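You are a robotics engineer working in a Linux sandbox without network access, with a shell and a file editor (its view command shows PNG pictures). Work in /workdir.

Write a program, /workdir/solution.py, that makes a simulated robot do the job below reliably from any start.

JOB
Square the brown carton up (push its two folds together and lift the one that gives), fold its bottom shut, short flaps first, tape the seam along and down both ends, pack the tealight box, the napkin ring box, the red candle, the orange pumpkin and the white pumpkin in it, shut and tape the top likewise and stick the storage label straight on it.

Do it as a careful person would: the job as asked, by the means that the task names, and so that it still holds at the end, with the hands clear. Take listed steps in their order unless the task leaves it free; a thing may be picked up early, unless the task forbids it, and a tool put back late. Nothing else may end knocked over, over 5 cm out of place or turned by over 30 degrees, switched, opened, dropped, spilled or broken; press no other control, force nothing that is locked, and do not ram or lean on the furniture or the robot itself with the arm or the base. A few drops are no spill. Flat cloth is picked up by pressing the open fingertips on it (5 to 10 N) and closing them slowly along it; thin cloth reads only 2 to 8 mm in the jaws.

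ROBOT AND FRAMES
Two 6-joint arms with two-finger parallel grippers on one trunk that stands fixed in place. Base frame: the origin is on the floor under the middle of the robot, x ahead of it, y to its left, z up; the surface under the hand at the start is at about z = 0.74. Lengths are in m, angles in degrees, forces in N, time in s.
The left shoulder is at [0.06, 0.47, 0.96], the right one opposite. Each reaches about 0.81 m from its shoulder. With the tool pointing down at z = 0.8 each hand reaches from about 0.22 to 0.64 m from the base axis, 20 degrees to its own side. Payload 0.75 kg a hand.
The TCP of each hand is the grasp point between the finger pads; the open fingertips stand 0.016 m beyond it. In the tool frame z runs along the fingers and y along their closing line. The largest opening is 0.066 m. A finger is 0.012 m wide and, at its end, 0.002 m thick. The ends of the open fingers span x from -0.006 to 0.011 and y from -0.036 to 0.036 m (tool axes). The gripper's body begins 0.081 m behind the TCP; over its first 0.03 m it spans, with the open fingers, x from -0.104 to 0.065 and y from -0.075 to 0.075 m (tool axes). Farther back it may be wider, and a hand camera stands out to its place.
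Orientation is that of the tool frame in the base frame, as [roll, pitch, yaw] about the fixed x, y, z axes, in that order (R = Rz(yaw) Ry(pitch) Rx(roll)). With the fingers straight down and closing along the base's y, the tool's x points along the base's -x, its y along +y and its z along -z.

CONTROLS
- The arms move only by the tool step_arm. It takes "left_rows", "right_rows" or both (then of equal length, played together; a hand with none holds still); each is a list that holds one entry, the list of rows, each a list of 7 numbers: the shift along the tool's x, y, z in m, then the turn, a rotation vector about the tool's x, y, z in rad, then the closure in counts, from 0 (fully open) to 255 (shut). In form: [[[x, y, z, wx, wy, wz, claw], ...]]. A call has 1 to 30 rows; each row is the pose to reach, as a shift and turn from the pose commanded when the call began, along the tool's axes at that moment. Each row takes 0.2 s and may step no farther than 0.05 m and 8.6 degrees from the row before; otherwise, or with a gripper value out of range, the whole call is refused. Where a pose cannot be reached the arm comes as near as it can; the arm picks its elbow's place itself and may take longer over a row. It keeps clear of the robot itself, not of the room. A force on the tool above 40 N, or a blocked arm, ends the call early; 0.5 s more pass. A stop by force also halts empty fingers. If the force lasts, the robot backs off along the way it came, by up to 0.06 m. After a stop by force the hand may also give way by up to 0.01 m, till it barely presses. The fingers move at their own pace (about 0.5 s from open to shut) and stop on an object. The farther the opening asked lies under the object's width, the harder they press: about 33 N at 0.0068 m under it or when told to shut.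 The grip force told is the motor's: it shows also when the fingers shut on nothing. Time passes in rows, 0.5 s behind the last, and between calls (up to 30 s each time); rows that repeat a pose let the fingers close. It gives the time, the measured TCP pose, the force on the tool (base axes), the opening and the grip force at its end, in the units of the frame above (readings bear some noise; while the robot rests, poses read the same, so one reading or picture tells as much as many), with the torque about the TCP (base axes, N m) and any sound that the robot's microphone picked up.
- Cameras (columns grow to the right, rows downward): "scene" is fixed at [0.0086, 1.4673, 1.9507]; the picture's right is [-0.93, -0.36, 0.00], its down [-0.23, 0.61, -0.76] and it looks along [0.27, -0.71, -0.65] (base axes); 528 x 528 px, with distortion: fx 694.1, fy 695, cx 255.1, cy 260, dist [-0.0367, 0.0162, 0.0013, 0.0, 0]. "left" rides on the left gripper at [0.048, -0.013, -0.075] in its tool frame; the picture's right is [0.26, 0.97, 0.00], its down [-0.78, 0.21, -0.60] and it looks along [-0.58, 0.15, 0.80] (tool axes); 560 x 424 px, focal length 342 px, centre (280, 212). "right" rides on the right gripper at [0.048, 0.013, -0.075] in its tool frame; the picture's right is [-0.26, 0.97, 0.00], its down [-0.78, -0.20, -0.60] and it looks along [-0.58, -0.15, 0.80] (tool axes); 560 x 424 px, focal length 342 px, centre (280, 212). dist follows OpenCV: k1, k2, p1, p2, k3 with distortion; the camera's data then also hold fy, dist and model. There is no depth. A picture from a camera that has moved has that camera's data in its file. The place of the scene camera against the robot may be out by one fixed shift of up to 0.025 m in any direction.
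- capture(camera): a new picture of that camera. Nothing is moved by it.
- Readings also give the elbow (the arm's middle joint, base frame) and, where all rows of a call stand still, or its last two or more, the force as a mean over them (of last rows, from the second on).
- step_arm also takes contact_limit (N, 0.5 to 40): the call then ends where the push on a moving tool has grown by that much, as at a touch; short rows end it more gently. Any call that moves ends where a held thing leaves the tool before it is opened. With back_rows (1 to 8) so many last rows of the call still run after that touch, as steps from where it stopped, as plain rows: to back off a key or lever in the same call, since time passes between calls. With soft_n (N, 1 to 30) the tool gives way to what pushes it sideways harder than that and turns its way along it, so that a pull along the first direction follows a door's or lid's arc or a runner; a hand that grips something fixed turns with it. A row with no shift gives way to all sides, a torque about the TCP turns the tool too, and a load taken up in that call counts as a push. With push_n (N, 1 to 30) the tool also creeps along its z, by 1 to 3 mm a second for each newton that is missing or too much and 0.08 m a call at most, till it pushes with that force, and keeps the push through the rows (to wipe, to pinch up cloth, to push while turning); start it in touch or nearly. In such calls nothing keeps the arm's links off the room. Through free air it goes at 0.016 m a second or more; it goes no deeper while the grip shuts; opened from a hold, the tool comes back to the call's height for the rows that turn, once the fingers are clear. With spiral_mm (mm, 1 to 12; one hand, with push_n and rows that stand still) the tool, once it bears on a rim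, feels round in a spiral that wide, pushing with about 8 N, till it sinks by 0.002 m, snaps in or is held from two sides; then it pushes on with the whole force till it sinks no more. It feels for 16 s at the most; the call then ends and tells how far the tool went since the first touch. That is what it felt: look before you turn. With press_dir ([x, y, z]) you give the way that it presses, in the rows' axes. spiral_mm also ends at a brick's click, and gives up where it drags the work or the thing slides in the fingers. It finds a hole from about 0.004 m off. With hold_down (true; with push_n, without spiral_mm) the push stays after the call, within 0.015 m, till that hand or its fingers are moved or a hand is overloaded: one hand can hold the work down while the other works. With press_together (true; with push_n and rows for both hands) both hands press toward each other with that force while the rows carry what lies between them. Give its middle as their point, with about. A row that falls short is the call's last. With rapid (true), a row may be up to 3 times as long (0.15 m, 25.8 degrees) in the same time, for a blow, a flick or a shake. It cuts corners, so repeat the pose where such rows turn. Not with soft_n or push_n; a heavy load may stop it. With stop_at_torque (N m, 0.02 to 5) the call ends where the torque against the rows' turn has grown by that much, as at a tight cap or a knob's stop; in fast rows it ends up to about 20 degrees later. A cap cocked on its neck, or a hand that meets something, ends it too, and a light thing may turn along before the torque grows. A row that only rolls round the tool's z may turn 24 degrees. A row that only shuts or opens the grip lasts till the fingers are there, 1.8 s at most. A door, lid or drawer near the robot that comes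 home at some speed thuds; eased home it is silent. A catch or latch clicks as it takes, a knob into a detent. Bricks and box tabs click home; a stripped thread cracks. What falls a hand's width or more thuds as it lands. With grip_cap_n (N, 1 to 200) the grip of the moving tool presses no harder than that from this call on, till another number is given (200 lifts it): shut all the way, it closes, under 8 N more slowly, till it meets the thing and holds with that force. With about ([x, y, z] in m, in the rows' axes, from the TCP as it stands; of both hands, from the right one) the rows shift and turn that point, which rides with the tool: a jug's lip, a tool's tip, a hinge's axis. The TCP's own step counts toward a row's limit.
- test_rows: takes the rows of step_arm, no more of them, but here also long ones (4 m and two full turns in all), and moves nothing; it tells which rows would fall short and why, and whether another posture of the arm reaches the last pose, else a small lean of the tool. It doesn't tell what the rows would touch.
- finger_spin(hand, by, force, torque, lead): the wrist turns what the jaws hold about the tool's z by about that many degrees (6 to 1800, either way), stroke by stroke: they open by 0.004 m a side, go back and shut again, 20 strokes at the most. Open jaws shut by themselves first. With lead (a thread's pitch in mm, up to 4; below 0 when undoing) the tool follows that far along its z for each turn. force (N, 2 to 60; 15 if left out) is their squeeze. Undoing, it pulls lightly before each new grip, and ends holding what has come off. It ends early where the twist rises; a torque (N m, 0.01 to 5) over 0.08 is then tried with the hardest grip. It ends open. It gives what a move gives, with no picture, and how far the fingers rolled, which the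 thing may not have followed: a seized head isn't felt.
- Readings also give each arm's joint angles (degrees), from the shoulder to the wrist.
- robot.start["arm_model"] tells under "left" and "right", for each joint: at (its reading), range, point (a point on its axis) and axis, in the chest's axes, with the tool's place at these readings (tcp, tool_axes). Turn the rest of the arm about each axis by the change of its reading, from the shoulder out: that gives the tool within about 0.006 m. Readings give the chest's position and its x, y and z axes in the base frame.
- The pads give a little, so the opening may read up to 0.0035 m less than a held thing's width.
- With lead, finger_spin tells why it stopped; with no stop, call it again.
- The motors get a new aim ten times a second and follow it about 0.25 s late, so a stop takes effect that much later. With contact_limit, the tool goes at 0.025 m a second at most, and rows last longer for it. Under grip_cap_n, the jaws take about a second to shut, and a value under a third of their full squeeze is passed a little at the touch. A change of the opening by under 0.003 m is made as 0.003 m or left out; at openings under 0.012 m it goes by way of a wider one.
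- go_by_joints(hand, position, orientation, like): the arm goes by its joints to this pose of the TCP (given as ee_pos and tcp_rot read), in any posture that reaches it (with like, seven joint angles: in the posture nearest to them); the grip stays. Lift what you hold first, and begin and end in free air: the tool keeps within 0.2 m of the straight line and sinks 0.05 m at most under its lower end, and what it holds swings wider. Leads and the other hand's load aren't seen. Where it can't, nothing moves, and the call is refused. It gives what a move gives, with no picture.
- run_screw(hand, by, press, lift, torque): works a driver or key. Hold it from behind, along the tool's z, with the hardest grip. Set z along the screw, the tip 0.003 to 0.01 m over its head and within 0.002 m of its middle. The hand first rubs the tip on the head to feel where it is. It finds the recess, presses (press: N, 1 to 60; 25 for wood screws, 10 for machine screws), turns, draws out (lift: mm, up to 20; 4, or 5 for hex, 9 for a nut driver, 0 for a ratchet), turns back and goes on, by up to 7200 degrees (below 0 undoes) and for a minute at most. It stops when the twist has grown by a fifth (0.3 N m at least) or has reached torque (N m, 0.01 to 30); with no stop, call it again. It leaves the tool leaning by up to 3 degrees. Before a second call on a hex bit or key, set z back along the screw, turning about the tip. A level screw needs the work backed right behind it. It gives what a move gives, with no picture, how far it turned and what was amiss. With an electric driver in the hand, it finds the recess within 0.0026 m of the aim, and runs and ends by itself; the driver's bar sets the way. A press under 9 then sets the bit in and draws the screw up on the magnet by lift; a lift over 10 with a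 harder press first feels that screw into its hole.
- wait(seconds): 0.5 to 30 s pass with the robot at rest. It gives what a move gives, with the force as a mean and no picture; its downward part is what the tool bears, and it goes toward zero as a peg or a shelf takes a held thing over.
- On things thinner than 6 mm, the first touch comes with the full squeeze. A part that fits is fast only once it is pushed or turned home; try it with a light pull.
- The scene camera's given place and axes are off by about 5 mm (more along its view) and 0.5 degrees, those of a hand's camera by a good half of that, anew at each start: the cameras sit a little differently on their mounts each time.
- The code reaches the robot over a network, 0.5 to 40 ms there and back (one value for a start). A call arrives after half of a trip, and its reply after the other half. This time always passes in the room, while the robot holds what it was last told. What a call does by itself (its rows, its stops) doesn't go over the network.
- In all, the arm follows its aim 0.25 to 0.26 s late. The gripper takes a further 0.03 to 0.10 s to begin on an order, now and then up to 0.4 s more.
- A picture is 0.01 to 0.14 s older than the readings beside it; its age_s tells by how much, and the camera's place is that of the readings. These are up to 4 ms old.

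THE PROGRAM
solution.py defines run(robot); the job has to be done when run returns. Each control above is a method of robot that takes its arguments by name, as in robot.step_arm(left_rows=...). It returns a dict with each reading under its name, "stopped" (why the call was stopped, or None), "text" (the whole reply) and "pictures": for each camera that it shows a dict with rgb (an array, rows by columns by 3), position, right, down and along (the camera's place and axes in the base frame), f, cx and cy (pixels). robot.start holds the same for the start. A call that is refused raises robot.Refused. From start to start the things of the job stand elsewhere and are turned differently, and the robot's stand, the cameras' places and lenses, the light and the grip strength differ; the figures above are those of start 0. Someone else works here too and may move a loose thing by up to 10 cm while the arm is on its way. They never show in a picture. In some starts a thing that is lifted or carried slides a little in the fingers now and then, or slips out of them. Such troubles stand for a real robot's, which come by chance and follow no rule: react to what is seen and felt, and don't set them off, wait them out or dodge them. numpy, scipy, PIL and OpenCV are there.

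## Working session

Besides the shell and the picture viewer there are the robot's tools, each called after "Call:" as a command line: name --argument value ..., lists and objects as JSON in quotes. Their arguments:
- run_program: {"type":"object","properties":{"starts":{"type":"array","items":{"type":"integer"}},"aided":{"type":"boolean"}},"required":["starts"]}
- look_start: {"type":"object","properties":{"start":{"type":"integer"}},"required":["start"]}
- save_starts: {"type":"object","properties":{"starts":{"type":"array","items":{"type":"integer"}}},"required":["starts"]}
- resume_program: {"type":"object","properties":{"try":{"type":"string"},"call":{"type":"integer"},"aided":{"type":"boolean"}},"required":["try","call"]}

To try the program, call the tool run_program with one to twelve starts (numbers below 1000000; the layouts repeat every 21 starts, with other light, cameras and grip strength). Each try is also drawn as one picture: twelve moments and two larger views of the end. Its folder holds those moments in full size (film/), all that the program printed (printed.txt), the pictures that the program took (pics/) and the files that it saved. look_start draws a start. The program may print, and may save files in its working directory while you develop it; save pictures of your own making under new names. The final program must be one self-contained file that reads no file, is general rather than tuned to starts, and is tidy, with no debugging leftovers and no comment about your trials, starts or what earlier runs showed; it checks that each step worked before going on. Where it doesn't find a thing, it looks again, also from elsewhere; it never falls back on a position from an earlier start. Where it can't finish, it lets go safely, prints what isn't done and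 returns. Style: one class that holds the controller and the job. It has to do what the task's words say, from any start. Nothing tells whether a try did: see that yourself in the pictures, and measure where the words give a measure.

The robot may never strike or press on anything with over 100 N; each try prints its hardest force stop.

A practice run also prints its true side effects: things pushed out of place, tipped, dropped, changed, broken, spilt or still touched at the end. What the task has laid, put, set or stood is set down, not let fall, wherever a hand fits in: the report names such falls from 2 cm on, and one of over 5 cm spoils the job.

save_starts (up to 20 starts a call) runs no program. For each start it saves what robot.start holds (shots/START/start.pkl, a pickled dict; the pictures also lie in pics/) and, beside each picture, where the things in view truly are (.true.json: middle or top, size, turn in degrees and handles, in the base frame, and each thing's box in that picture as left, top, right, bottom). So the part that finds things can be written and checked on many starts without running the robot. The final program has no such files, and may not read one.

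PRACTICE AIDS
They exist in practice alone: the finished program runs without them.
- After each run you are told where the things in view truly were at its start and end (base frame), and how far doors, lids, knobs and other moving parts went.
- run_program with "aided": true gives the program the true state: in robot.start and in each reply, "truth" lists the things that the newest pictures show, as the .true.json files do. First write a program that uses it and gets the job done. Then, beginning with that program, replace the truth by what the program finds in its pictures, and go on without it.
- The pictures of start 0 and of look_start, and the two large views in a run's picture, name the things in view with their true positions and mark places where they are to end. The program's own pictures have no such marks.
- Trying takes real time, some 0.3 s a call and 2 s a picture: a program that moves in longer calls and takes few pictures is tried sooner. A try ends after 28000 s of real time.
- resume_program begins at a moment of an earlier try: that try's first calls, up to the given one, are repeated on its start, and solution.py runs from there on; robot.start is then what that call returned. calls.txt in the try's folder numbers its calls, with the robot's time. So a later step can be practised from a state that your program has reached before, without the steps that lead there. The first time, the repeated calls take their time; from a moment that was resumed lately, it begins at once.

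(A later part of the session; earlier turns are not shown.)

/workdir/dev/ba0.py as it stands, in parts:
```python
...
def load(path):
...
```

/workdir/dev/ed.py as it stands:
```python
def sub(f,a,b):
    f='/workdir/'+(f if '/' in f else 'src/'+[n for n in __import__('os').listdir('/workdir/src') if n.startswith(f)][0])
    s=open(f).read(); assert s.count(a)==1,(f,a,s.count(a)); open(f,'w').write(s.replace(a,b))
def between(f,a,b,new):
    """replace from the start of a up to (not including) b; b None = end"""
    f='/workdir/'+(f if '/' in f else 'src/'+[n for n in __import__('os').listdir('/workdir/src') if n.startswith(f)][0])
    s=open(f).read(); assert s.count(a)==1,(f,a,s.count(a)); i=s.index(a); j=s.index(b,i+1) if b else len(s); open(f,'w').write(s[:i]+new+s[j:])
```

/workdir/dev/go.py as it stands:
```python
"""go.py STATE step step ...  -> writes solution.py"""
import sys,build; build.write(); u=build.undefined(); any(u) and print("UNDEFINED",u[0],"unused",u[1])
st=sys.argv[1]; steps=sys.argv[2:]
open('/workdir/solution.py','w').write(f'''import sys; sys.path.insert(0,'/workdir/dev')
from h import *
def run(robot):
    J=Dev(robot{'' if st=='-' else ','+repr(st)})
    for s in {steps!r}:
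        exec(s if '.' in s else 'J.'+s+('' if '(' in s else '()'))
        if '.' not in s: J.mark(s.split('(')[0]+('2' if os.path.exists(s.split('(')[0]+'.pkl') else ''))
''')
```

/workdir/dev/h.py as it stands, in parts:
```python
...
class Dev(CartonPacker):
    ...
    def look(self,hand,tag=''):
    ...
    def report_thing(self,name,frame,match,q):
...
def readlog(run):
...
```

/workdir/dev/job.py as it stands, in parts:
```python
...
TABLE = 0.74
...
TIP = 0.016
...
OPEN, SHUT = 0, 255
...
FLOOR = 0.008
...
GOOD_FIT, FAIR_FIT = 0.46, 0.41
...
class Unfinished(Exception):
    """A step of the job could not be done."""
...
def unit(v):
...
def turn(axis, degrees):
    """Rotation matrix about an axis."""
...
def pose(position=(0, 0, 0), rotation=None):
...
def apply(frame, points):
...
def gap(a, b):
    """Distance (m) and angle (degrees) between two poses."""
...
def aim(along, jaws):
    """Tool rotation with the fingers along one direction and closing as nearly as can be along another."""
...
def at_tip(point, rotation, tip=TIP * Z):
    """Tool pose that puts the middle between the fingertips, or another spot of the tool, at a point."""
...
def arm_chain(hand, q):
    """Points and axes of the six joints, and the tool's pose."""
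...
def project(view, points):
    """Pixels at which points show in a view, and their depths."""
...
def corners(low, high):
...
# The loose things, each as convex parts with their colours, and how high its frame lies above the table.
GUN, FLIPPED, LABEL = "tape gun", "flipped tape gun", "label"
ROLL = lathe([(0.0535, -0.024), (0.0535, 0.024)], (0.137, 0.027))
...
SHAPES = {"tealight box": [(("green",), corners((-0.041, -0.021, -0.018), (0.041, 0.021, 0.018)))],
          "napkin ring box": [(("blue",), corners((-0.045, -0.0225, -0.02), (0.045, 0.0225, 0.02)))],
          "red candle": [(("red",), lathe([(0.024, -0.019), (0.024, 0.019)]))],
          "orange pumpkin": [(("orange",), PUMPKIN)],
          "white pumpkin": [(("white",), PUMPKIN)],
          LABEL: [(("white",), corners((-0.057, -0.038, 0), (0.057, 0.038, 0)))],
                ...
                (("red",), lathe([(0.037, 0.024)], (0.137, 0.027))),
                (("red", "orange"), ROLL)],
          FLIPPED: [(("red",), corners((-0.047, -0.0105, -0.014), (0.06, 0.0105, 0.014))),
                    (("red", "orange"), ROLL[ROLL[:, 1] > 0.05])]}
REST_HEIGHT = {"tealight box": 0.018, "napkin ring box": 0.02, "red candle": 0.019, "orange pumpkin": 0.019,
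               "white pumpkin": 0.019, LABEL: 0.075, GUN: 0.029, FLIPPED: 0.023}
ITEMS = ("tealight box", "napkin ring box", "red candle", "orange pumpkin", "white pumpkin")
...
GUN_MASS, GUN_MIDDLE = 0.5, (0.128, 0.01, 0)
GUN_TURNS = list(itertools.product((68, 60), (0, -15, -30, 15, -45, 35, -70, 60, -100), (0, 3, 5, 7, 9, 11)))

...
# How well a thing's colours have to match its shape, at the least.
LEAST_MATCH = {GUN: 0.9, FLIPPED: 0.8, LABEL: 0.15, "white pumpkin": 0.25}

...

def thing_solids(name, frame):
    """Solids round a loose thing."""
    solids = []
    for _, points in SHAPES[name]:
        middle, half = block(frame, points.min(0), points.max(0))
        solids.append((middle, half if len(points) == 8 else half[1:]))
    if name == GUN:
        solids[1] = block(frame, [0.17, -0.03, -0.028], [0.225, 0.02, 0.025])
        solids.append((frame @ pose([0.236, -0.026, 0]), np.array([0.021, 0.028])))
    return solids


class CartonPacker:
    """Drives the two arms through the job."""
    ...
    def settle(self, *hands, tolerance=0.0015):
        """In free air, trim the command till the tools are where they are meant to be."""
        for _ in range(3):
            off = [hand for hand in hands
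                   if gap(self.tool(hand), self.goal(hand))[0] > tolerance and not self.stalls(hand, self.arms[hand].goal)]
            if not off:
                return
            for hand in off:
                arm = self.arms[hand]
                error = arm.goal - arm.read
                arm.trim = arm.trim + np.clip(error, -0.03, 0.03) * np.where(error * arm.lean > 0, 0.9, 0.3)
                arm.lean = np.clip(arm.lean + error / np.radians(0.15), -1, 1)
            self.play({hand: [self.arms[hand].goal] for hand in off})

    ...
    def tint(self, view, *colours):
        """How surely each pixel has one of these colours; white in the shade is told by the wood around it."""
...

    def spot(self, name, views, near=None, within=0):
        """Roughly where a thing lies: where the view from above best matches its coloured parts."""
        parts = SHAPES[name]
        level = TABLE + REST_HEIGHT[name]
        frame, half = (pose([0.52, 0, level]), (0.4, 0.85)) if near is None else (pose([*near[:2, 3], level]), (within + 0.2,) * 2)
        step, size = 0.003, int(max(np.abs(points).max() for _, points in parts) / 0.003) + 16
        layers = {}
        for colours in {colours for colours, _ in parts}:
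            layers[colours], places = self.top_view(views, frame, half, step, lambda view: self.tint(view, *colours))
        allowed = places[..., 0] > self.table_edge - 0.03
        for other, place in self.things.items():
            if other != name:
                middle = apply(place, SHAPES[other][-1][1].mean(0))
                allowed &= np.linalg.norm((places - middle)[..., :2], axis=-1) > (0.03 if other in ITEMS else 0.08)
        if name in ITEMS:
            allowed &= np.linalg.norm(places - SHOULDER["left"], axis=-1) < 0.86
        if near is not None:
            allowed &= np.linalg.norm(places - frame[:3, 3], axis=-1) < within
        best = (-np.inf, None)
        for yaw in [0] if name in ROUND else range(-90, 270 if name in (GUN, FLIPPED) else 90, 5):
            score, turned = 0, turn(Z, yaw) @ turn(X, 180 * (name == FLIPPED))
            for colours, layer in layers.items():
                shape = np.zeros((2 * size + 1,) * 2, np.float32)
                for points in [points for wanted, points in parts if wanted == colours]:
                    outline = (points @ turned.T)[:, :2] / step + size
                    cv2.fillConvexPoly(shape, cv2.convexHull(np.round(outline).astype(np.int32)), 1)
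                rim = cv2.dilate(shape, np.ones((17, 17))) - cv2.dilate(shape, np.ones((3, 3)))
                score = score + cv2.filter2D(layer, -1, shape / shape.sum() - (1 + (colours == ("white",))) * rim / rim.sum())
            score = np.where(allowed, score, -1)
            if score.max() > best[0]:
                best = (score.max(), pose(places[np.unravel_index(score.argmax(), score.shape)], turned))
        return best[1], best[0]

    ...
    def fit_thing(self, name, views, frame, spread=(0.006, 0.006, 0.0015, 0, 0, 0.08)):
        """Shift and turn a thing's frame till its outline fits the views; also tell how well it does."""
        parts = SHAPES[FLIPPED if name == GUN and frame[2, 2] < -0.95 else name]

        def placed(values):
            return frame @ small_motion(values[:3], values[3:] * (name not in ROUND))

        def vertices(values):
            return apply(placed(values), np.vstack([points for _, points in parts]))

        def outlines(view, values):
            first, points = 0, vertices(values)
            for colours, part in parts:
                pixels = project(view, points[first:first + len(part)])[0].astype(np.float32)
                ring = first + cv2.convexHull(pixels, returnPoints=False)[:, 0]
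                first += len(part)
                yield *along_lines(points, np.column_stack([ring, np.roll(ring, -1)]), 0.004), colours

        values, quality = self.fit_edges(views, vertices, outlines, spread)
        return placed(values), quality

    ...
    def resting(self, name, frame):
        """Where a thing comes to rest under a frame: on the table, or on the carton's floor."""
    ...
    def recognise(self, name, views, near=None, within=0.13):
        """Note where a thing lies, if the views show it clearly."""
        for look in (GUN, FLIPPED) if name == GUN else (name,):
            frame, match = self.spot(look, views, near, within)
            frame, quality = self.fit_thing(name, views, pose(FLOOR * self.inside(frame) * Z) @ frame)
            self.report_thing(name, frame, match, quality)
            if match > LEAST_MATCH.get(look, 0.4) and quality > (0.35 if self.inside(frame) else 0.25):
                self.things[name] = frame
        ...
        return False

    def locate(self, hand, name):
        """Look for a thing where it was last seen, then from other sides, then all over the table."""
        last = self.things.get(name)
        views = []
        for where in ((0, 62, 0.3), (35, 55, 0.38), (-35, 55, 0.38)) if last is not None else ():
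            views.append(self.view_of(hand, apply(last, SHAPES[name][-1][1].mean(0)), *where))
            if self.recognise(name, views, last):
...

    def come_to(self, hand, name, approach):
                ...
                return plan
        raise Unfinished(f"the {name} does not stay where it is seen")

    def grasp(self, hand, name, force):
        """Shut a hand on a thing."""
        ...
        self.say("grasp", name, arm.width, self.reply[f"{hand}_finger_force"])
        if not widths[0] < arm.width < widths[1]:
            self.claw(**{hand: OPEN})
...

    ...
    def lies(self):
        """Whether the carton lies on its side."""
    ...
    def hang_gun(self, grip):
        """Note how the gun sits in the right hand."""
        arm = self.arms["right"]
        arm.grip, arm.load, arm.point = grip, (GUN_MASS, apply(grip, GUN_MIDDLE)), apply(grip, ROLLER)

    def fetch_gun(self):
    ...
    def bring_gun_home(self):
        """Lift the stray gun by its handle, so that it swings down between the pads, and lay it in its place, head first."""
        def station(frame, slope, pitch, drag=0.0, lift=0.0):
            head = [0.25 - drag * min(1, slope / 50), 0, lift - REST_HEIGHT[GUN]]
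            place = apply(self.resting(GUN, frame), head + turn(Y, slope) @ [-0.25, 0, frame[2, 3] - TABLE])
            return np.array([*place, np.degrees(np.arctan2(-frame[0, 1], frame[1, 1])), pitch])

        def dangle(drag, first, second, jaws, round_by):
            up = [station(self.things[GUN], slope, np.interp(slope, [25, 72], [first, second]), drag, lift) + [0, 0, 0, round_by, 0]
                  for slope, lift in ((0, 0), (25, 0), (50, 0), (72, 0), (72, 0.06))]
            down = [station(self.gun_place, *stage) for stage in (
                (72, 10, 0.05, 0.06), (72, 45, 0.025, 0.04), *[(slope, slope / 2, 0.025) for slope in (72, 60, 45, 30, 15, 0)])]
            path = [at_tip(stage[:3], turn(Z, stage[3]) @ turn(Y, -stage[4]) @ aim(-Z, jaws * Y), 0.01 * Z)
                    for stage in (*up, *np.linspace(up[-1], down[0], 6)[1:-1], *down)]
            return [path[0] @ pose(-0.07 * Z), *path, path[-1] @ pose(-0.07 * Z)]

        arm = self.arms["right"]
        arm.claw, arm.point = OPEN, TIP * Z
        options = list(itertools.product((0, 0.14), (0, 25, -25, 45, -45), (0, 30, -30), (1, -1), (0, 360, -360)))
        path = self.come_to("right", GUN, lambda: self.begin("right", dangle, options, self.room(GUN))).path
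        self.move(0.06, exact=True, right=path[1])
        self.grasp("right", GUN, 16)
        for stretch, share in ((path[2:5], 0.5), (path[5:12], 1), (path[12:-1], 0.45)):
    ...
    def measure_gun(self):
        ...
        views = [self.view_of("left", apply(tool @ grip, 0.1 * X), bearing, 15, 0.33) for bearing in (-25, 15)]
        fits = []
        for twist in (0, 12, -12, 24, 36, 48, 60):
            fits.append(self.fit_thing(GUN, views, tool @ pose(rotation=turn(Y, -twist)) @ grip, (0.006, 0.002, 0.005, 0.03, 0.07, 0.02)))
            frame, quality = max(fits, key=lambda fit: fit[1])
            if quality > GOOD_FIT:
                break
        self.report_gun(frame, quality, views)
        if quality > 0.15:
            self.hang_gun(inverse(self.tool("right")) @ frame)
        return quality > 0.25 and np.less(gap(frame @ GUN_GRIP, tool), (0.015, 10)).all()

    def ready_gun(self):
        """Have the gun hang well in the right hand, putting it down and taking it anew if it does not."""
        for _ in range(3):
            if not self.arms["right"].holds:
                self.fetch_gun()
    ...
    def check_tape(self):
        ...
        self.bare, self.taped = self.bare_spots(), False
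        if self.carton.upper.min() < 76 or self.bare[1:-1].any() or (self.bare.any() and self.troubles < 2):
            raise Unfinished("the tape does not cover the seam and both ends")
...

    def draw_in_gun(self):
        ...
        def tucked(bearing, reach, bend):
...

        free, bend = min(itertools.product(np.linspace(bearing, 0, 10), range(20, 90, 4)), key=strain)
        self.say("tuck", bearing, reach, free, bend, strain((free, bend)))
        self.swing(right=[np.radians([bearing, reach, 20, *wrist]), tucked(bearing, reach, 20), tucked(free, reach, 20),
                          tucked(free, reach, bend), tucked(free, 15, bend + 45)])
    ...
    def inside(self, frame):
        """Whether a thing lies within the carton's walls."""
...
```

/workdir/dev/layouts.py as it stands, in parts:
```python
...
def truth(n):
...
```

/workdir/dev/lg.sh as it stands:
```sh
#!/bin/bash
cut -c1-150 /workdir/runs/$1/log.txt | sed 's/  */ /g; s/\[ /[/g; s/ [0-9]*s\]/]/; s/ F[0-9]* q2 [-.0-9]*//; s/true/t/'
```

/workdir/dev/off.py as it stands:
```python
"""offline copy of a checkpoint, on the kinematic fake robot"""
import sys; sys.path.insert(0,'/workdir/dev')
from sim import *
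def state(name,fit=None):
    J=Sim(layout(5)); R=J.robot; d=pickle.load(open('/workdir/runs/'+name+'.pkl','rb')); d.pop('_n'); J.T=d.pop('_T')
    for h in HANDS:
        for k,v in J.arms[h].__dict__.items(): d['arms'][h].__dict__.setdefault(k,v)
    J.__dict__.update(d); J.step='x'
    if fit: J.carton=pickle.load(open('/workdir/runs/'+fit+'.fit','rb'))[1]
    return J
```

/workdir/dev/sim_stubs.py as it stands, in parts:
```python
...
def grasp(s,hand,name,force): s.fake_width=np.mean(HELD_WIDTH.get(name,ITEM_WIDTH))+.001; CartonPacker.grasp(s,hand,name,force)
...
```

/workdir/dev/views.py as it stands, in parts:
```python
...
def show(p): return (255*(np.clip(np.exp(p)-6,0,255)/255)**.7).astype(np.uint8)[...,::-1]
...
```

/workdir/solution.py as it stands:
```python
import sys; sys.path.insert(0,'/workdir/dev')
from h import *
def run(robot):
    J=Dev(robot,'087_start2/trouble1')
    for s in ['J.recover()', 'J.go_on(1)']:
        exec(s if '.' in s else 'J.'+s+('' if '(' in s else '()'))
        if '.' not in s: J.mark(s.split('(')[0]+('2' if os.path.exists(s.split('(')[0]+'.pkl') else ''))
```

```bash
cd /workdir/dev; ./lg.sh 092_start2
```

```text
[314] STEP seal
[317] see tape gun m0.17 q0.02 [-7. 356. 8.] y30
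[317] see tape gun m0.63 q0.13 [-161. 324. 2.] y35
[320] see tape gun m0.11 q0.04 [43. 317. 8.] y6
[320] see tape gun m0.43 q0.09 [-147. 329. 1.] y28
[323] see tape gun m0.13 q0.07 [27. 226. 8.] y-9
[323] see tape gun m0.47 q0.09 [-156. 336. 2.] y29
[342] see tape gun m0.67 q0.03 [-195. 359. 8.] y-39
[342] see tape gun m1.72 q0.46 [19. 2. 2.] y-2
[342] gun back (np.float64(0.0861615032550788), np.float64(180.0))
[345] see tape gun m0.50 q0.05 [62. 11. 8.] y-25
[345] see tape gun m0.83 q0.34 [44. 8. 3.] y10
[345] plan right dangle [0, 0, 0, 1, 0] 18
[349] see tape gun m0.00 q0.13 [44. 7. 3.] y1
[352] see tape gun m0.49 q0.04 [-63. 61. 8.] y5
[352] see tape gun m0.85 q0.28 [41. 4. 1.] y1
[352] plan right dangle [0, 0, 0, 1, 0] 16
[356] see tape gun m0.00 q0.11 [44. 3. 2.] y1
[359] see tape gun m0.51 q0.28 [6. -1. 8.] y-27
[359] see tape gun m0.87 q0.22 [42. 8. 2.] y9
[362] see tape gun m0.63 q0.13 [30. -131. 8.] y-10
[362] see tape gun m1.67 q0.32 [15. 2. 3.] y-4
[362] plan right dangle [0, 0, 0, 1, 0] 18
[365] see tape gun m0.00 q0.76 [18. -6. -3.] y1
[365] TROUBLE 2 seal the tape gun does not stay where it is seen @ seal:2226 tidy_gun:1737 bring_gun_home:1759 come_to:1211
[367] MARK trouble2
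[375] see tape gun m0.54 q0.30 [52. 10. 8.] y-7
[375] see tape gun m0.79 q0.31 [51. 9. 3.] y12
[378] see tape gun m0.52 q0.04 [-43. 40. 8.] y20
[378] see tape gun m0.79 q0.26 [48. 9. 2.] y12
[381] see tape gun m0.48 q0.03 [-39. 41. 9.] y20
[381] see tape gun m0.69 q0.20 [41. 6. 5.] y9
[400] see tape gun m0.71 q0.07 [64. 740. 8.] y-31
[400] see tape gun m1.44 q0.27 [17. 1. 2.] y-4
[400] gun back (np.float64(0.10344598528873221), np.float64(180.0))
[403] see tape gun m0.53 q0.05 [68. 19. 8.] y-21
[403] see tape gun m0.79 q0.30 [55. 10. 2.] y14
[406] see tape gun m0.52 q0.04 [-36. 43. 8.] y23
[406] see tape gun m0.79 q0.23 [28. 3. 2.] y4
[409] see tape gun m0.49 q0.03 [-36. 43. 9.] y22
[409] see tape gun m0.69 q0.20 [49. 9. 6.] y13
[428] see tape gun m0.72 q0.07 [84. 749. 8.] y-30
[428] see tape gun m1.44 q0.25 [17. 1. 2.] y-5
[428] plan right dangle [0, 0, 0, 1, 0] 17
[433] see tape gun m0.00 q0.64 [18. -6. -5.] y1
[436] see tape gun m0.55 q0.06 [-2. 18. 7.] y39
[436] see tape gun m0.91 q0.29 [15. 1. 2.] y-2
[436] plan right dangle [0, 0, 0, 1, 0] 17
[438] see tape gun m0.00 q0.73 [17. -2. 1.] y1
[440] grasp tape gun 0.0222 14.3
[441] dangle [-15 -2 3] slope 24 hd 90 foot 0.734 e [0 -2 -1] w21.8 [2. -0. -7.]
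[442] dangle [-14 -3 1] slope 48 hd 85 foot 0.733 e [0 0 -1] w21.8 [7. -3. -3.]
[443] dangle [-12 -4 0] slope 67 hd 74 foot 0.735 e [1 -1 -2] w21.8 [7. -0. -3.]
[444] dangle [-12 -4 0] slope 76 hd 54 foot 0.789 e [1 -1 -1] w21.8 [2. 1. -6.]
[445] dangle [-14 -5 -1] slope 77 hd 62 foot 0.792 e [-1 0 2] w21.8 [-6. -0. -6.]
[446] dangle [-13 -6 -1] slope 78 hd 75 foot 0.792 e [1 0 1] w21.8 [-6. 1. -6.]
[447] dangle [-14 -7 -1] slope 79 hd 84 foot 0.793 e [1 -1 1] w21.8 [-6. -1. -6.]
[448] dangle [-14 -8 -1] slope 79 hd 90 foot 0.794 e [1 -2 2] w21.8 [-6. 1. -6.]
[449] dangle [-15 -10 -2] slope 79 hd 93 foot 0.796 e [0 -1 3] w21.8 [-7. 0. -7.]
[450] dangle [-14 -11 -5] slope 75 hd 50 foot 0.772 e [3 0 1] w21.8 [7. 0. -5.]
[451] dangle [-15 -11 -4] slope 80 hd 80 foot 0.738 e [2 1 8] w21.8 [-4. 1. 0.]
[452] dangle [-14 -10 -2] slope 70 hd 27 foot 0.727 e [1 1 9] w22.6 [3. 0. 3.]
[453] dangle [-13 -9 0] slope 51 hd 17 foot 0.723 e [2 0 5] w22.9 [4. 0. -1.]
[454] dangle [-12 -8 1] slope 33 hd 16 foot 0.725 e [2 -2 2] w22.9 [-0. -1. 2.]
[455] dangle [-12 -7 2] slope 15 hd 16 foot 0.737 e [1 -2 1] w22.6 [1. -1. 2.]
[456] dangle [-11 -6 2] slope 1 hd 18 foot 0.740 e [1 -2 2] w21.8 [-4. -1. 0.]
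[462] see tape gun m1.70 q0.76 [3. 6. 5.] y1
[462] gun back (np.float64(0.008448704878572454), np.float64(1.8738532330072635))
[468] carton q0.45 err [6. 6. 2.] y0.6 skew -2.3 [88. 90. 87. 90.]
[468] rw=87.7 C(347 -137 881 y-58 t90)
[474] tape . . . 72 71 72 72 73 73 76 71 73 71 71 . . . .
[474] tape . . . . 57 55 54 54 51 46 41 37 32 29 29 . . .
[474] tape . . . 53 52 52 56 61 61 63 65 68 67 70 70 77 78 3
[474] tape 50 47 49 20 15 14 13 13 14 16 18 20 23 25 11 . . .
[480] tape . . . 72 71 72 72 73 73 76 71 73 71 71 . . . .
[480] tape . . . . 57 55 54 54 51 46 41 37 32 29 29 . . .
[480] tape . . . 53 52 52 56 61 61 63 65 68 67 70 70 77 78 3
[480] tape 50 47 49 20 15 14 13 13 14 16 18 20 23 25 11 . . .
[480] tape . . . . . 53 56 56 60 61 62 64 62 55 58 62 60 0
[480] tape 31 39 42 53 51 51 49 48 . . . . . . . . . .
[480] TROUBLE 3 seal the tape does not cover the seam and both ends @ seal:2231 check_tape:1893
[482] MARK trouble3
[493] carton q0.49 err [7. 6. 2.] y0.9 skew -1.8 [88. 90. 87. 90.]
[493] rw=87.7 C(347 -137 881 y-58 t90)
[493] work place 0.43 -0.055 35.0 0.0059 t
[493] gain taping 0.0025
[496] see tape gun m1.71 q0.76 [4. 6. 3.] y1
[496] plan right take [60, 0, 0] 19
[498] see tape gun m0.00 q0.61 [3. 5. 3.] y1
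[502] grasp tape gun 0.0218 31.2
[502] plan right lift [68, 0, 0] 33
[503] [-62 -471 35] t [-63 -469 37] sw [-1 0] w21.8 
[512] gun fit q0.58 [-5. 0. -6.] [0.5 -0.5 0.9]
[512] [-1 -125 178] t [-4 -123 177] sw [-1 -1] w21.8 
[518] carton q0.46 err [7. 6. 1.] y1.0 skew -2.1 [88. 90. 87. 90.]
[518] rw=87.7 C(347 -137 881 y-58 t90)
[518] plan right up [76] 50
[518] plan right roll [80, 0, 0] 41
[519] !! step_arm stopped in row 10 (right hand): the held thing left the tool; the commanded pose is now the measured one ['heard: thud']
[521] TROUBLE 4 seal a move fell short: stopped in row 10 (right hand): the held thing left the tool; the commanded pose is now the measured one 
[523] MARK trouble4
[532] see tape gun m0.32 q0.11 [12. 287. -3.] y17
[532] see tape gun m0.80 q0.07 [-30. 302. -9.] y-18
[535] see tape gun m0.38 q0.07 [-78. 135. -3.] y17
[535] see tape gun m0.51 q0.07 [-35. 115. -10.] y13
[538] see tape gun m0.36 q0.06 [-79. 131. -4.] y16
[538] see tape gun m0.43 q0.07 [2. 230. -9.] y-45
[557] see tape gun m1.20 q0.19 [14. 1. -3.] y-20
[557] see tape gun m0.87 q0.12 [4. -2. -10.] y27
[557] TROUBLE 5 seal the tape gun is not to be seen @ seal:2226 tidy_gun:1732 locate:1199
[559] MARK trouble5
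```

```bash
cd /workdir/runs; grep -h "left the tool" */log.txt | grep '!!' | cut -c1-90 | sort | uniq -c; grep -l "left the tool" */log.txt | tr '\n' ' '; python ../dev/mont.py -c 3 -s .75 092_start2/v/0522_scene_trouble.jpg 092_start2/v/054[2-9]_right.jpg;  python - <<'E'
import pickle,sys
sys.path.insert(0,'/workdir/dev')
from h import *
print(pickle.load(open('/workdir/runs/092_start2/trouble5.pkl','rb'))['_T']['red tape gun'])
for r in readlog('092_start2'):
    if r['right'][0] in (518,519): print(r['right'][:2],np.degrees(r['right'][3]).round(),arm_chain('right',r['right'][3])[2][:3,2:].T,r['right'][6:],arm_chain('left',r['left'][3])[2][:3,3])
E
```

```text
      1 [304] !! step_arm stopped in row 11 (right hand): the held thing left the tool; the comman
      1 [412] !! step_arm stopped in row 4 (left hand): the held thing left the tool; the commande
      1 [435] !! step_arm stopped in row 4 (left hand): the held thing left the tool; the commande
      1 [519] !! step_arm stopped in row 10 (right hand): the held thing left the tool; the comman
      1 [916] !! step_arm stopped in row 19 (right hand): the held thing left the tool; the comman
      1 [922] !! step_arm stopped in row 1 (right hand): the held thing left the tool; the command
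087_start2/log.txt 087_start3/log.txt 088_start3/log.txt 092_start2/log.txt {'name': 'red tape gun', 'centre': [0.597, -0.452, 0.789], 'size': [0.307, 0.125, 0.058], 'yaw': 89.0, 'tilt': 90, 'foot_top_z': [0.676, 0.903], 'handles': [[0.595, -0.545, 0.772]]}
(519, 851.5) [ 32.  -1. 107.  50. -37. -36.] [[ 0.988   0.0757  0.1349]
 [ 0.5496 -0.273   1.2016]] (array([1.2, 0.2, 2.5]), array([0.04, 0.15, 0.1 ]), 0.0) [ 0.2653 -0.0058  1.1213]
```

View /tmp/a.png

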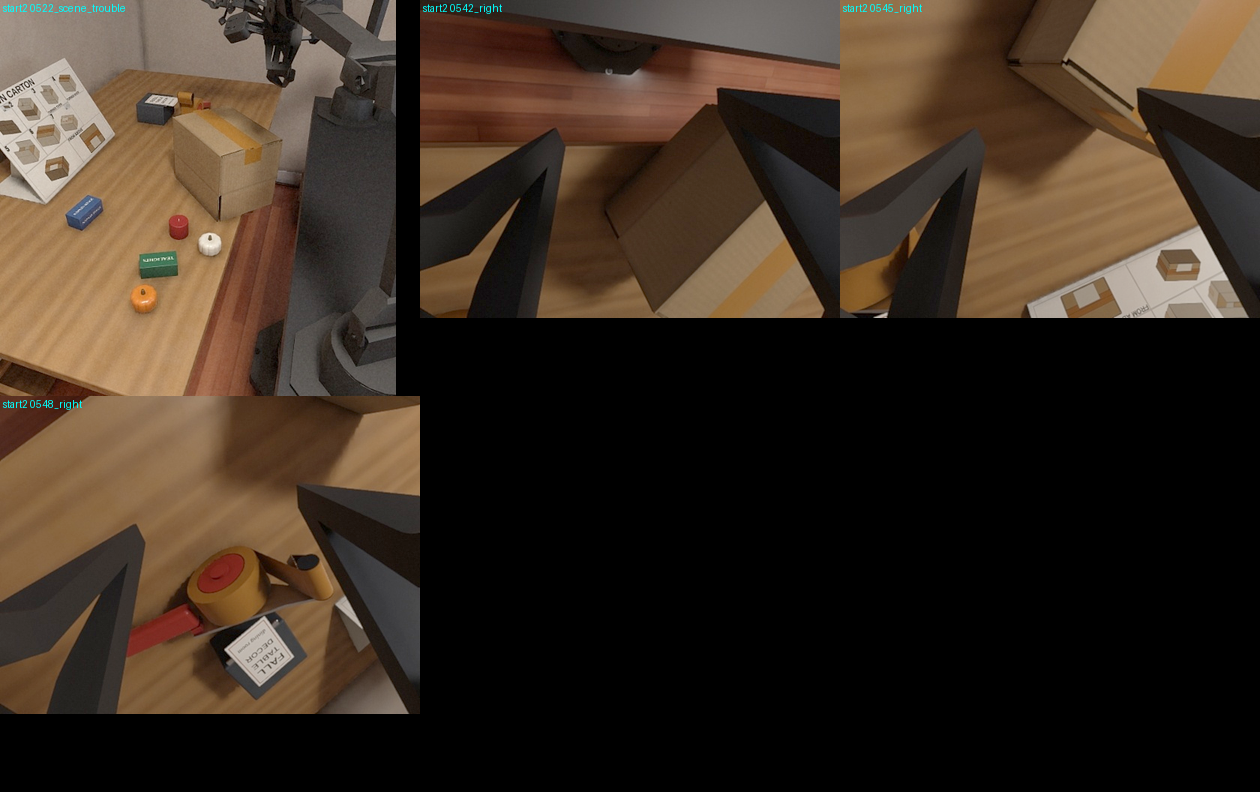

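```bash
cd /workdir/dev; python - <<'E'
from ed import *
sub('10','''GUN, FLIPPED, LABEL = "tape gun", "flipped tape gun", "label"''','''GUN, LABEL = "tape gun", "label"''')
sub('10','''(("red", "orange"), ROLL)],
          FLIPPED: [(("red",), corners((-0.047, -0.0105, -0.014), (0.06, 0.0105, 0.014))),
                    (("red", "orange"), ROLL[ROLL[:, 1] > 0.05])]}''','''(("red", "orange"), ROLL)]}
GUN_FROM_BELOW = [(("red",), corners((-0.047, -0.0105, -0.014), (0.06, 0.0105, 0.014))), (("red", "orange"), ROLL[ROLL[:, 1] > 0.05])]''')
sub('10',', FLIPPED: 0.023}','}')
sub('10','FLIPPED: 0.8, ','')
sub('10','''GUN_TURNS = ''','''GUN_LIES = [pose(height * Z, turn(Y, -slope) @ turn(X, roll))
            for height, slope, roll in ((0.029, 0, 0), (0.022, 0, 180), (0.0165, 7, 90), (0.027, 21, -90))]
GUN_TURNS = ''')
sub('10','''def thing_solids(name, frame):''','''def shown_parts(name, frame):
    """The coloured parts of a thing that show as it lies."""
    return GUN_FROM_BELOW if name == GUN and frame[2, 2] < -0.95 else SHAPES[name]


def thing_solids(name, frame):''')
between('30','    def spot(self, name','        frame, half = ','''    def spot(self, name, views, lie, near=None, within=0):
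        """Roughly where a thing is that lies in a given way: where the view from above best matches its coloured parts."""
        parts = [(colours, points @ lie[:3, :3].T) for colours, points in shown_parts(name, lie)]
        level = TABLE + lie[2, 3] + parts[-1][1][:, 2].mean()
''')
sub('30','270 if name in (GUN, FLIPPED) else 90','270 if name == GUN else 90')
sub('30','score, turned = 0, turn(Z, yaw) @ turn(X, 180 * (name == FLIPPED))','score = 0')
sub('30','(points @ turned.T)[:, :2]','(points @ turn(Z, -yaw))[:, :2]')
sub('30','pose(places[np.unravel_index(score.argmax(), score.shape)], turned))','pose([*places.reshape(-1, 3)[score.argmax(), :2], TABLE], turn(Z, yaw)) @ lie)')
sub('30','SHAPES[FLIPPED if name == GUN and frame[2, 2] < -0.95 else name]','shown_parts(name, frame)')
between('35','        for look in (GUN, FLIPPED)','    def locate','''        fits = []
        for lie in GUN_LIES if name == GUN and self.gun_out else [pose(REST_HEIGHT[name] * Z)]:
            frame, match = self.spot(name, views, lie, near, within)
            frame = pose(FLOOR * self.inside(frame) * Z) @ frame
            if lie[2, 2] < 1:
                frame = self.fit_thing(name, views, frame, (0.012, 0.008, 0.008, 0.06, 0.12, 0.12))[0]
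            frame, quality = self.fit_thing(name, views, frame)
            self.report_thing(name, frame, match, quality)
            if match > LEAST_MATCH.get(name, 0.4) and quality > (0.35 if self.inside(frame) or self.gun_out else 0.25):
                fits.append((match * quality, frame))
        if fits:
            self.things[name] = max(fits, key=lambda fit: fit[0])[1]
        return bool(fits)

''')
sub('35','''        last = self.things.get(name)
        views = []
''','''        last, views = self.things.get(name), []
''')
sub('35','apply(last, SHAPES[name][-1][1].mean(0))','apply(last, 0.085 * X * (name == GUN))')
between('35','        for _ in range(3):\n            self.locate(hand, name)','        raise Unfinished(f"the {name} does not stay','''        quality = 0
        for _ in range(4):
            if quality < GOOD_FIT:
                self.locate(hand, name)
            plan = approach()
            self.settle(hand)
            frame, quality = self.fit_thing(name, [self.look(hand)], self.things[name])
            self.report_thing(name, frame, 0, quality)
            if quality > 0.18 and gap(frame, self.things[name])[0] < 0.008:
                return plan
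            self.things[name] = frame
''')
between('50','        def station(frame, slope','        arm = self.arms["right"]\n        arm.claw, arm.point = OPEN, TIP * Z\n        options','''        def station(frame, slope, pitch, drag=0.0, lift=0.0):
            head = [0.255 - drag * min(1, slope / 50), 0, lift - REST_HEIGHT[GUN]]
            place = apply(self.resting(GUN, frame), head + turn(Y, slope) @ [-0.255, 0, frame[2, 3] - TABLE])
            return np.array([*place, np.degrees(np.arctan2(-frame[0, 1], frame[1, 1])), pitch, 0])

        def dangle(drag, first, second, jaws, round_by):
            on_edge = abs(self.things[GUN][2, 2]) < 0.7
            stray = self.things[GUN] @ pose(rotation=turn(X, -90 * on_edge))
            home = self.gun_place @ pose([0, -0.043, -0.011], turn(Z, -7)) if on_edge else self.gun_place
            up = [station(stray, slope, np.interp(slope, [25, 72], [first, second]), drag, lift) + [0, 0, 0, round_by, 0, 0]
                  for slope, lift in ((0, 0), (25, 0), (50, 0), (72, 0), (72, 0.06))]
            down = [station(home, *stage) for stage in (
                (72, 10, 0.05, 0.06), (72, 45, 0.025, 0.04), *[(slope, slope * 0.6, 0.025) for slope in (72, 60, 45, 30, 15, 0)])]
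            tip_over = [down[-1] + [*home[:3, :3] @ [0, 0.022, 0.013], 0, 0, -45]] if on_edge else []
            path = [at_tip(stage[:3], turn(Z, stage[3]) @ turn(X, stage[5]) @ turn(Y, -stage[4]) @ aim(-Z, jaws * Y), 0.01 * Z)
                    for stage in (*up, *np.linspace(up[-1], down[0], 6)[1:-1], *down, *tip_over)]
            return [path[0] @ pose(-0.07 * Z), *path, path[-1] @ pose(-0.07 * Z)]

''')
sub('50','''self.grasp("right", GUN, 16)''','''self.grasp("right", GUN, 16, 0.034)''')
sub('35','''    def grasp(self, hand, name, force):''','''    def grasp(self, hand, name, force, widest=None):''')
sub('35','''if not widths[0] < arm.width < widths[1]:''','''if not widths[0] < arm.width < (widest or widths[1]):''')
sub('50','(self.bare.any() and self.troubles < 2)','(self.bare.any() and not self.troubles)')
sub('50','np.linspace(bearing, 0, 10), range','np.linspace(bearing - 30, 0, 8), range')
sub('50','*wrist]), tucked(bearing, reach, 20), tucked(free','*wrist]), tucked(bearing - 30, reach, 20), tucked(free')
E
sed -i 's/^Sim.spot=.*/Sim.spot=lambda s,name,views,lie,near=None,*a:(near,2)/' sim_stubs.py
cat > x_w.py <<'E'
from off import *
import h
class P(Sim): spot=CartonPacker.spot; fit_thing=CartonPacker.fit_thing
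P.report_thing=lambda s,n,f,m,q:print('   m%.2f q%.2f'%(m,q),(f[:3,3]*1e3).round(),round(yaw(f)),end='')
for st,ns in (('092_start2/trouble5',[(532,535,538,542,545,548,551,554,557),(548,),(551,),(548,551)]),('092_start2/trouble2',[(345,),(359,362),(436,),(375,378,381)]),('092_start2/trouble3',[(462,)])):
    J=state(st); J.__class__=P; J.gun_out=True; print(J.T['red tape gun']['handles'])
    for n in ns:
        V=[pickle.load(open(f'/workdir/runs/092_start2/v/{k:04d}_right.pkl','rb')) for k in n]
        for v in V: v.tints=None
        print(' ',J.recognise(GUN,V,*([pose(J.T['red tape gun']['handles'][0])] if len(n)<4 else [])),J.things[GUN][2,:3].round(1))
E
python x_w.py
```

```text
[[0.595, -0.545, 0.772]]
   m1.20 q0.19 [ 609. -544.  769.] 69   m0.86 q0.12 [ 621. -533.  762.] 109   m1.19 q0.33 [ 604. -543.  769.] 88   m1.20 q0.65 [ 606. -543.  772.] 89  True [ 0.4 -0.9  0. ]
   m1.08 q0.25 [ 608. -544.  768.] 68   m1.16 q0.34 [ 623. -525.  755.] 76   m0.88 q0.30 [ 592. -535.  751.] 85   m0.92 q0.67 [ 605. -542.  773.] 90  True [ 0.4 -0.9  0. ]
   m1.00 q0.29 [ 605. -547.  771.] 77   m1.17 q0.29 [ 614. -518.  766.] 75   m1.31 q0.39 [ 605. -547.  773.] 88   m1.24 q0.72 [ 604. -547.  776.] 89  True [ 0.4 -0.9 -0. ]
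   m1.12 q0.21 [ 609. -547.  768.] 70   m1.13 q0.22 [ 612. -522.  774.] 71   m1.23 q0.26 [ 604. -547.  773.] 86   m1.15 q0.64 [ 608. -543.  770.] 90  True [ 0.4 -0.9  0. ]
[[0.527, -0.671, 0.761]]
   m0.51 q0.04 [ 454. -577.  770.] 13   m0.82 q0.44 [ 572. -660.  744.] 102   m0.47 q0.09 [ 625. -622.  741.] 107   m0.52 q0.17 [ 621. -637.  773.] 122  False [-0.  0. -1.]
   m0.68 q0.07 [ 398. -632.  770.] 132   m1.66 q0.34 [ 537. -669.  771.] 106   m0.77 q0.12 [ 520. -672.  743.] 123   m0.84 q0.13 [ 542. -666.  763.] 115  False [-0.  0. -1.]
   m0.55 q0.05 [ 495. -680.  769.] 56   m0.90 q0.18 [ 508. -692.  760.] 99   m0.51 q0.08 [ 569. -656.  770.] 104   m0.58 q0.12 [ 587. -665.  785.] 120  False [-0.  0. -1.]
   m0.48 q0.03 [ 478. -635.  770.] 38   m0.69 q0.28 [ 553. -669.  769.] 117   m0.49 q0.13 [ 602. -641.  747.] 128   m0.53 q0.07 [ 605. -667.  772.] 112  False [-0.  0. -1.]
[[0.385, -0.493, 0.769]]
   m1.70 q0.73 [ 388. -487.  773.] 9   m1.10 q0.84 [ 410. -485.  763.] 9   m0.91 q0.31 [ 396. -491.  743.] 11   m0.94 q0.25 [ 411. -489.  736.] 11  True [0. 0. 1.]
```

```bash
cd /workdir/dev; cat > x_w2.py <<'E'
from off import *
J=state('092_start2/trouble2'); ims=[]
F=pose([.545,-.675,.762],turn(Z,101)@turn(X,180))
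for n in (359,362,436):
    v=pickle.load(open(f'/workdir/runs/092_start2/v/{n:04d}_right.pkl','rb')); v.tints=None
    F=pose([.544,-.675,.762],turn(Z,v.truth['red tape gun']['yaw'])@turn(X,180))
    im=np.ascontiguousarray(show(np.log(v.rgb+6.)))
    for _,p in GUN_FROM_BELOW: cv2.polylines(im,[cv2.convexHull(project(v,apply(F,p))[0].round().astype(np.int32))],True,(255,255,0))
    ims.append(cv2.resize(np.vstack([im,(sum(J.tint(v,c)[...,None]*p for c,p in PAL.items())*v.clear[...,None]).clip(0,255).astype(np.uint8)]),None,fx=.6,fy=.6,interpolation=cv2.INTER_AREA))
cv2.imwrite('/tmp/a.png',np.hstack(ims))
E
python x_w2.py
```

```text
(no output)
```

View /tmp/a.png

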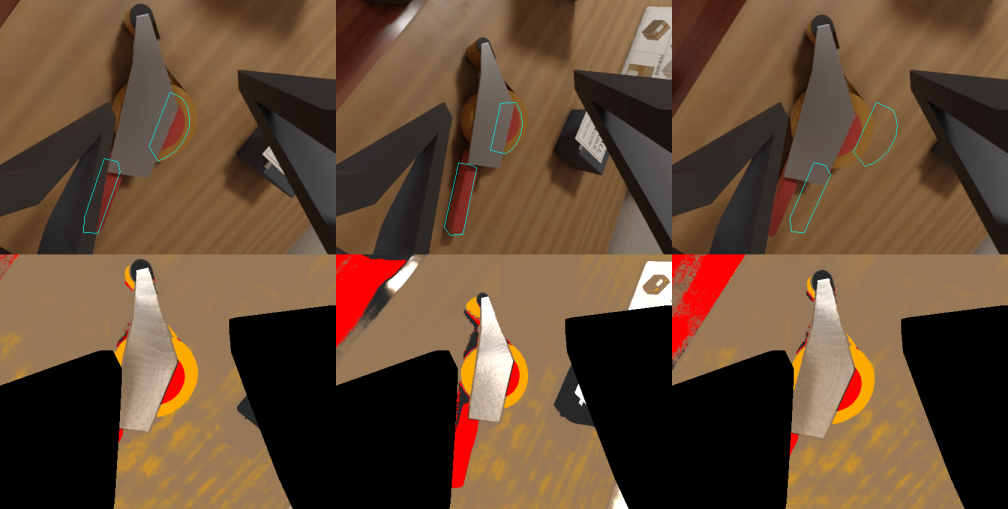

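```bash
cd /workdir/dev; python - <<'E'
from ed import *
between('10','GUN_FROM_BELOW = [','REST_HEIGHT =','''PLATE = np.array([(x, y, -0.029) for x, y in ((0.059, -0.015), (0.19, -0.029), (0.238, -0.041), (0.245, -0.03), (0.162, 0.046), (0.059, 0.046))])
GUN_FROM_BELOW = [((), PLATE), (("red",), corners((-0.047, -0.0105, -0.014), (0.059, 0.0105, 0.014))),
                  (("red", "orange"), ROLL[ROLL[:, 1] > 0.05])]
''')
sub('30','for colours, points in shown_parts(name, lie)]','for colours, points in shown_parts(name, lie) if colours]')
sub('35','match * quality','match ** 2 * quality')
E
python x_w.py | cut -c1-200 | sed -n '7,12p'
cat > x_w2.py <<'E'
from off import *
J=state('092_start2/trouble5'); J.fake_width=.022
J.things[GUN]=pose([.606,-.543,TABLE],turn(Z,89))@GUN_LIES[3]
J.bring_gun_home()
E
python x_w2.py; STEPS=work python sim.py 2 16 5 8 | cut -c1-330;  python go.py 092_start2/trouble5 'J.recover()' 'J.tidy_gun()' 'J.mark("home")' 'J.go_on(1)'
```

```text
   m0.51 q0.04 [ 454. -577.  770.] 13   m0.82 q0.47 [ 554. -658.  748.] 111   m0.47 q0.09 [ 625. -622.  741.] 107   m0.52 q0.17 [ 621. -637.  773.] 122  False [-0.  0. -1.]
   m0.68 q0.07 [ 398. -632.  770.] 132   m1.65 q0.44 [ 542. -668.  763.] 108   m0.77 q0.12 [ 520. -672.  743.] 123   m0.84 q0.13 [ 542. -666.  763.] 115  True [ 0.   0.1 -1. ]
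   m0.55 q0.05 [ 495. -680.  769.] 56   m0.91 q0.41 [ 508. -693.  755.] 104   m0.51 q0.08 [ 569. -656.  770.] 104   m0.58 q0.12 [ 587. -665.  785.] 120  True [ 0.   0.1 -1. ]
   m0.48 q0.03 [ 478. -635.  770.] 38   m0.69 q0.37 [ 535. -674.  759.] 109   m0.49 q0.13 [ 602. -641.  747.] 128   m0.53 q0.07 [ 605. -667.  772.] 112  False [ 0.   0.1 -1. ]
[[0.385, -0.493, 0.769]]
   m1.70 q0.73 [ 388. -487.  773.] 9   m1.10 q0.46 [ 417. -486.  758.] 5   m0.91 q0.31 [ 396. -491.  743.] 11   m0.94 q0.25 [ 411. -489.  736.] 11  True [0. 0. 1.]
2 ok t=989 calls=505 cpu=73 {'ft': '43,-8,32', 'twist': 0.42, 'up': ' 76 76', 'roll': ' 80,0,0 80,10,15', 'tuck': ' 54 56', 'pft': '40,-2,37', 'lower': -1, 'g': ' p24 p24 f31', 'clamp': -3}
16 ok t=936 calls=475 cpu=107 {'ft': '34,1,44', 'g': ' t36 f26 p31 p31 p31 p31 p31 t20 f33', 'take': -2, 'twist': 0.41, 'up': ' 76 76', 'roll': ' 70,0,0 80,15,15', 'tuck': ' 65 66', 'lay': -1, 'pft': '34,1,44', 'lower': -1}
5 ok t=924 calls=468 cpu=63 {'ft': '38,-6,35', 'twist': 0.43, 'up': ' 76 76', 'roll': ' 80,0,0 80,15,15', 'tuck': ' 56 60', 'pft': '38,-3,38', 'lower': -1, 'arms_work': 2}
8 ok t=932 calls=469 cpu=62 {'slide': -1, 'ft': '36,-6,35', 'up': ' 76 76', 'roll': ' 80,0,0 80,20,15', 'tuck': ' 56 59', 'twist': 0.43, 'pft': '36,-5,36', 'lower': -1, 'arms_work': -3}Traceback (most recent call last):
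  File "/workdir/dev/x_w2.py", line 4, in <module>
    J.bring_gun_home()
    ~~~~~~~~~~~~~~~~^^
  File "/workdir/dev/job.py", line 1778, in bring_gun_home
    path = self.come_to("right", GUN, lambda: self.begin("right", dangle, options, self.room(GUN))).path
           ~~~~~~~~~~~~^^^^^^^^^^^^^^^^^^^^^^^^^^^^^^^^^^^^^^^^^^^^^^^^^^^^^^^^^^^^^^^^^^^^^^^^^^^^
  File "/workdir/dev/job.py", line 1219, in come_to
    plan = approach()
  File "/workdir/dev/job.py", line 1778, in <lambda>
    path = self.come_to("right", GUN, lambda: self.begin("right", dangle, options, self.room(GUN))).path
                                              ~~~~~~~~~~^^^^^^^^^^^^^^^^^^^^^^^^^^^^^^^^^^^^^^^^^^
  File "/workdir/dev/job.py", line 830, in begin
    found = self.plan(hand, path_of, options, solids, width)
  File "/workdir/dev/job.py", line 824, in plan
    raise Unfinished(f"the {hand} hand has no {'room' if found else 'reach'} for its {path_of.__name__}")
job.Unfinished: the right hand has no reach for its dangle
```

```bash
cd /workdir/dev; python - <<'E'
from ed import *
sub('50','''            up = [station(stray, slope, np.interp(slope, [25, 72], [first, second]), drag, lift) + [0, 0, 0, round_by, 0, 0]
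                  for slope, lift in ((0, 0), (25, 0), (50, 0), (72, 0), (72, 0.06))]''','''            inward = drag * unit(SHOULDER["right"][:2] - apply(stray, ROLLER)[:2])
            up = [station(stray, slope, first + share * (second - first), 0, lift) + [*share * inward, 0, round_by, 0, 0]
                  for slope, share, lift in ((0, 0, 0), (25, 0, 0), (50, 0.4, 0), (72, 1, 0), (72, 1, 0.06))]''')
sub('50','(0, 0.14), (0, 25','(0, 0.07, 0.14, 0.22), (0, 25')
E
python x_w2.py;  python go.py 092_start2/trouble5 'J.recover()' 'J.tidy_gun()' 'J.mark("home")' 'J.go_on(1)'
```

```text
plan right dangle [0.07, 0, 0, 1, 0] 5Traceback (most recent call last):
  File "/workdir/dev/x_w2.py", line 4, in <module>
    J.bring_gun_home()
    ~~~~~~~~~~~~~~~~^^
  File "/workdir/dev/job.py", line 1781, in bring_gun_home
    self.grasp("right", GUN, 16, 0.034)
    ~~~~~~~~~~^^^^^^^^^^^^^^^^^^^^^^^^^
TypeError: grasp() takes 4 positional arguments but 5 were given
```

Call:
resume_program --try "092_start2" --call 559 --aided true

```text
start 2: the program crashed; ended at 1020 s after 56 calls; force stops 0; side effects: none; picture: runs/093_start2/film.png
truly, at the start (base frame, m): brown carton middle [0.5, -0.015, 0.742], turned -90.0 degrees; tealight box middle [0.458, 0.287, 0.758], turned 24.0 degrees; brown carton inside top [0.45, -0.015, 0.828], turned -90.0 degrees; napkin ring box middle [0.707, 0.177, 0.76], turned -99.0 degrees; red candle middle [0.455, 0.159, 0.761], turned -153.0 degrees; orange pumpkin middle [0.454, 0.38, 0.762], turned 103.0 degrees; white pumpkin middle [0.367, 0.191, 0.762], turned 41.0 degrees; storage label middle [0.725, -0.44, 0.815], turned -90.0 degrees; brown carton front bottom flap middle [0.401, -0.015, 0.742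], turned to 0.0 degrees (shut 90.0, open 0.0); brown carton left bottom flap middle [0.405, 0.02, 0.749], turned to 0.0 degrees (shut 90.0, open 0.0); brown carton back bottom flap middle [0.401, -0.185, 0.752], turned to 0.0 degrees (shut 90.0, open 0.0); brown carton left wall middle [0.5, 0.02, 0.749], turned to 2.0 degrees (shut 90.0, open 0.0); brown carton back wall middle [0.5, -0.185, 0.752], turned to 178.0 degrees (shut 90.0, open 0.0); brown carton left top flap middle [0.595, 0.02, 0.749], turned to 0.0 degrees (shut 90.0, open 0.0); brown carton front top flap middle [0.599, -0.015, 0.742], turned to 0.0 degrees (shut 90.0, open 0.0); brown carton back top flap middle [0.599, -0.185, 0.752], turned to 0.0 degrees (shut 90.0, open 0.0)
truly, at the end (base frame, m): brown carton middle [0.347, -0.137, 0.881], turned -58.0 degrees; tealight box middle [0.458, 0.287, 0.758], turned 24.0 degrees; napkin ring box middle [0.707, 0.177, 0.76], turned -99.0 degrees; red candle middle [0.455, 0.159, 0.761], turned -153.0 degrees; orange pumpkin middle [0.454, 0.38, 0.762], turned 103.0 degrees; white pumpkin middle [0.367, 0.191, 0.762], turned 41.0 degrees; storage label middle [0.725, -0.44, 0.815], turned -90.0 degrees; red tape gun middle [0.389, -0.437, 0.767], turned 105.0 degrees; label feeder middle [0.751, -0.44, 0.777], turned -90.0 degrees; brown carton front top flap middle [0.348, -0.137, 0.783], turned to 1.3 degrees (shut 90.0, open 0.0)
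truly, parts that move: brown carton front bottom flap turns from 90 (shut) to 0 (open) degrees: 0 at the start, 0 to 90.2 on the way, 90.2 at the end; brown carton left bottom flap turns from 90 (shut) to 0 (open) degrees: 0 at the start, 0 to 90 on the way, 90 at the end; brown carton back bottom flap turns from 90 (shut) to 0 (open) degrees: 0 at the start, 0 to 90.3 on the way, 90.3 at the end; brown carton left wall turns from 90 (shut) to 0 (open) degrees: 2 at the start, 2 to 87.7 on the way, 87.7 at the end; brown carton back wall turns from 90 (shut) to 0 (open) degrees: 178 at the start, 92.3 to 178 on the way, 92.3 at the end; brown carton left top flap turns from 90 (shut) to 0 (open) degrees: 0 at the start, 0 to 0 on the way, 0 at the end; brown carton front top flap turns from 90 (shut) to 0 (open) degrees: 0 at the start, 0 to 1.3 on the way, 1.3 at the end; brown carton back top flap turns from 90 (shut) to 0 (open) degrees: 0 at the start, 0 to 0 on the way, 0 at the end
resumed 559 909.7 914.8
Traceback (most recent call last):
  File "solution.py", line 6, in run
    exec(s if '.' in s else 'J.'+s+('' if '(' in s else '()'))
    ~~~~^^^^^^^^^^^^^^^^^^^^^^^^^^^^^^^^^^^^^^^^^^^^^^^^^^^^^^
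  File "<string>", line 1, in <module>
  File "/workdir/dev/job.py", line 1752, in tidy_gun
    self.bring_gun_home()
    ~~~~~~~~~~~~~~~~~~~^^
  File "/workdir/dev/job.py", line 1781, in bring_gun_home
    self.grasp("right", GUN, 16, 0.034)
    ~~~~~~~~~~^^^^^^^^^^^^^^^^^^^^^^^^^
  File "/workdir/dev/job.py", line 1235, in grasp
    raise Unfinished(f"the fingers miss the {name}")
job.Unfinished: the fingers miss the tape gun
```

```bash
cd /workdir/dev; ./lg.sh 093_start2 | grep -v "q0.[01]" | cut -c1-110
```

```text
[567] see tape gun m0.35 q0.40 [-5. 257. -2.] y-5
[570] see tape gun m0.48 q0.33 [134. 134. 7.] y-33
[570] see tape gun m0.54 q0.22 [-17. 267. -3.] y2
[592] see tape gun m1.67 q0.35 [17. 3. -6.] y0
[592] gun back (np.float64(0.12553525699779425), np.float64(177.05352002730572))
[595] see tape gun m1.05 q0.41 [13. 2. 4.] y-1
[595] plan right dangle [0, 0, 0, 1, 0] 19
[597] see tape gun m0.00 q0.64 [18. -5. -3.] y1
[597] plan right dangle [0, 0, 0, 1, 0] 12
[599] see tape gun m0.00 q0.70 [16. -13. -12.] y1
[599] plan right dangle [0, 0, 0, 1, 0] 3
[604] see tape gun m0.00 q0.73 [16. -15. -17.] y1
[604] plan right dangle [0, 0, 0, 1, 0] -2
[609] see tape gun m0.00 q0.79 [16. -17. -18.] y1
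[614] grasp tape gun 0.0648 13.7
```

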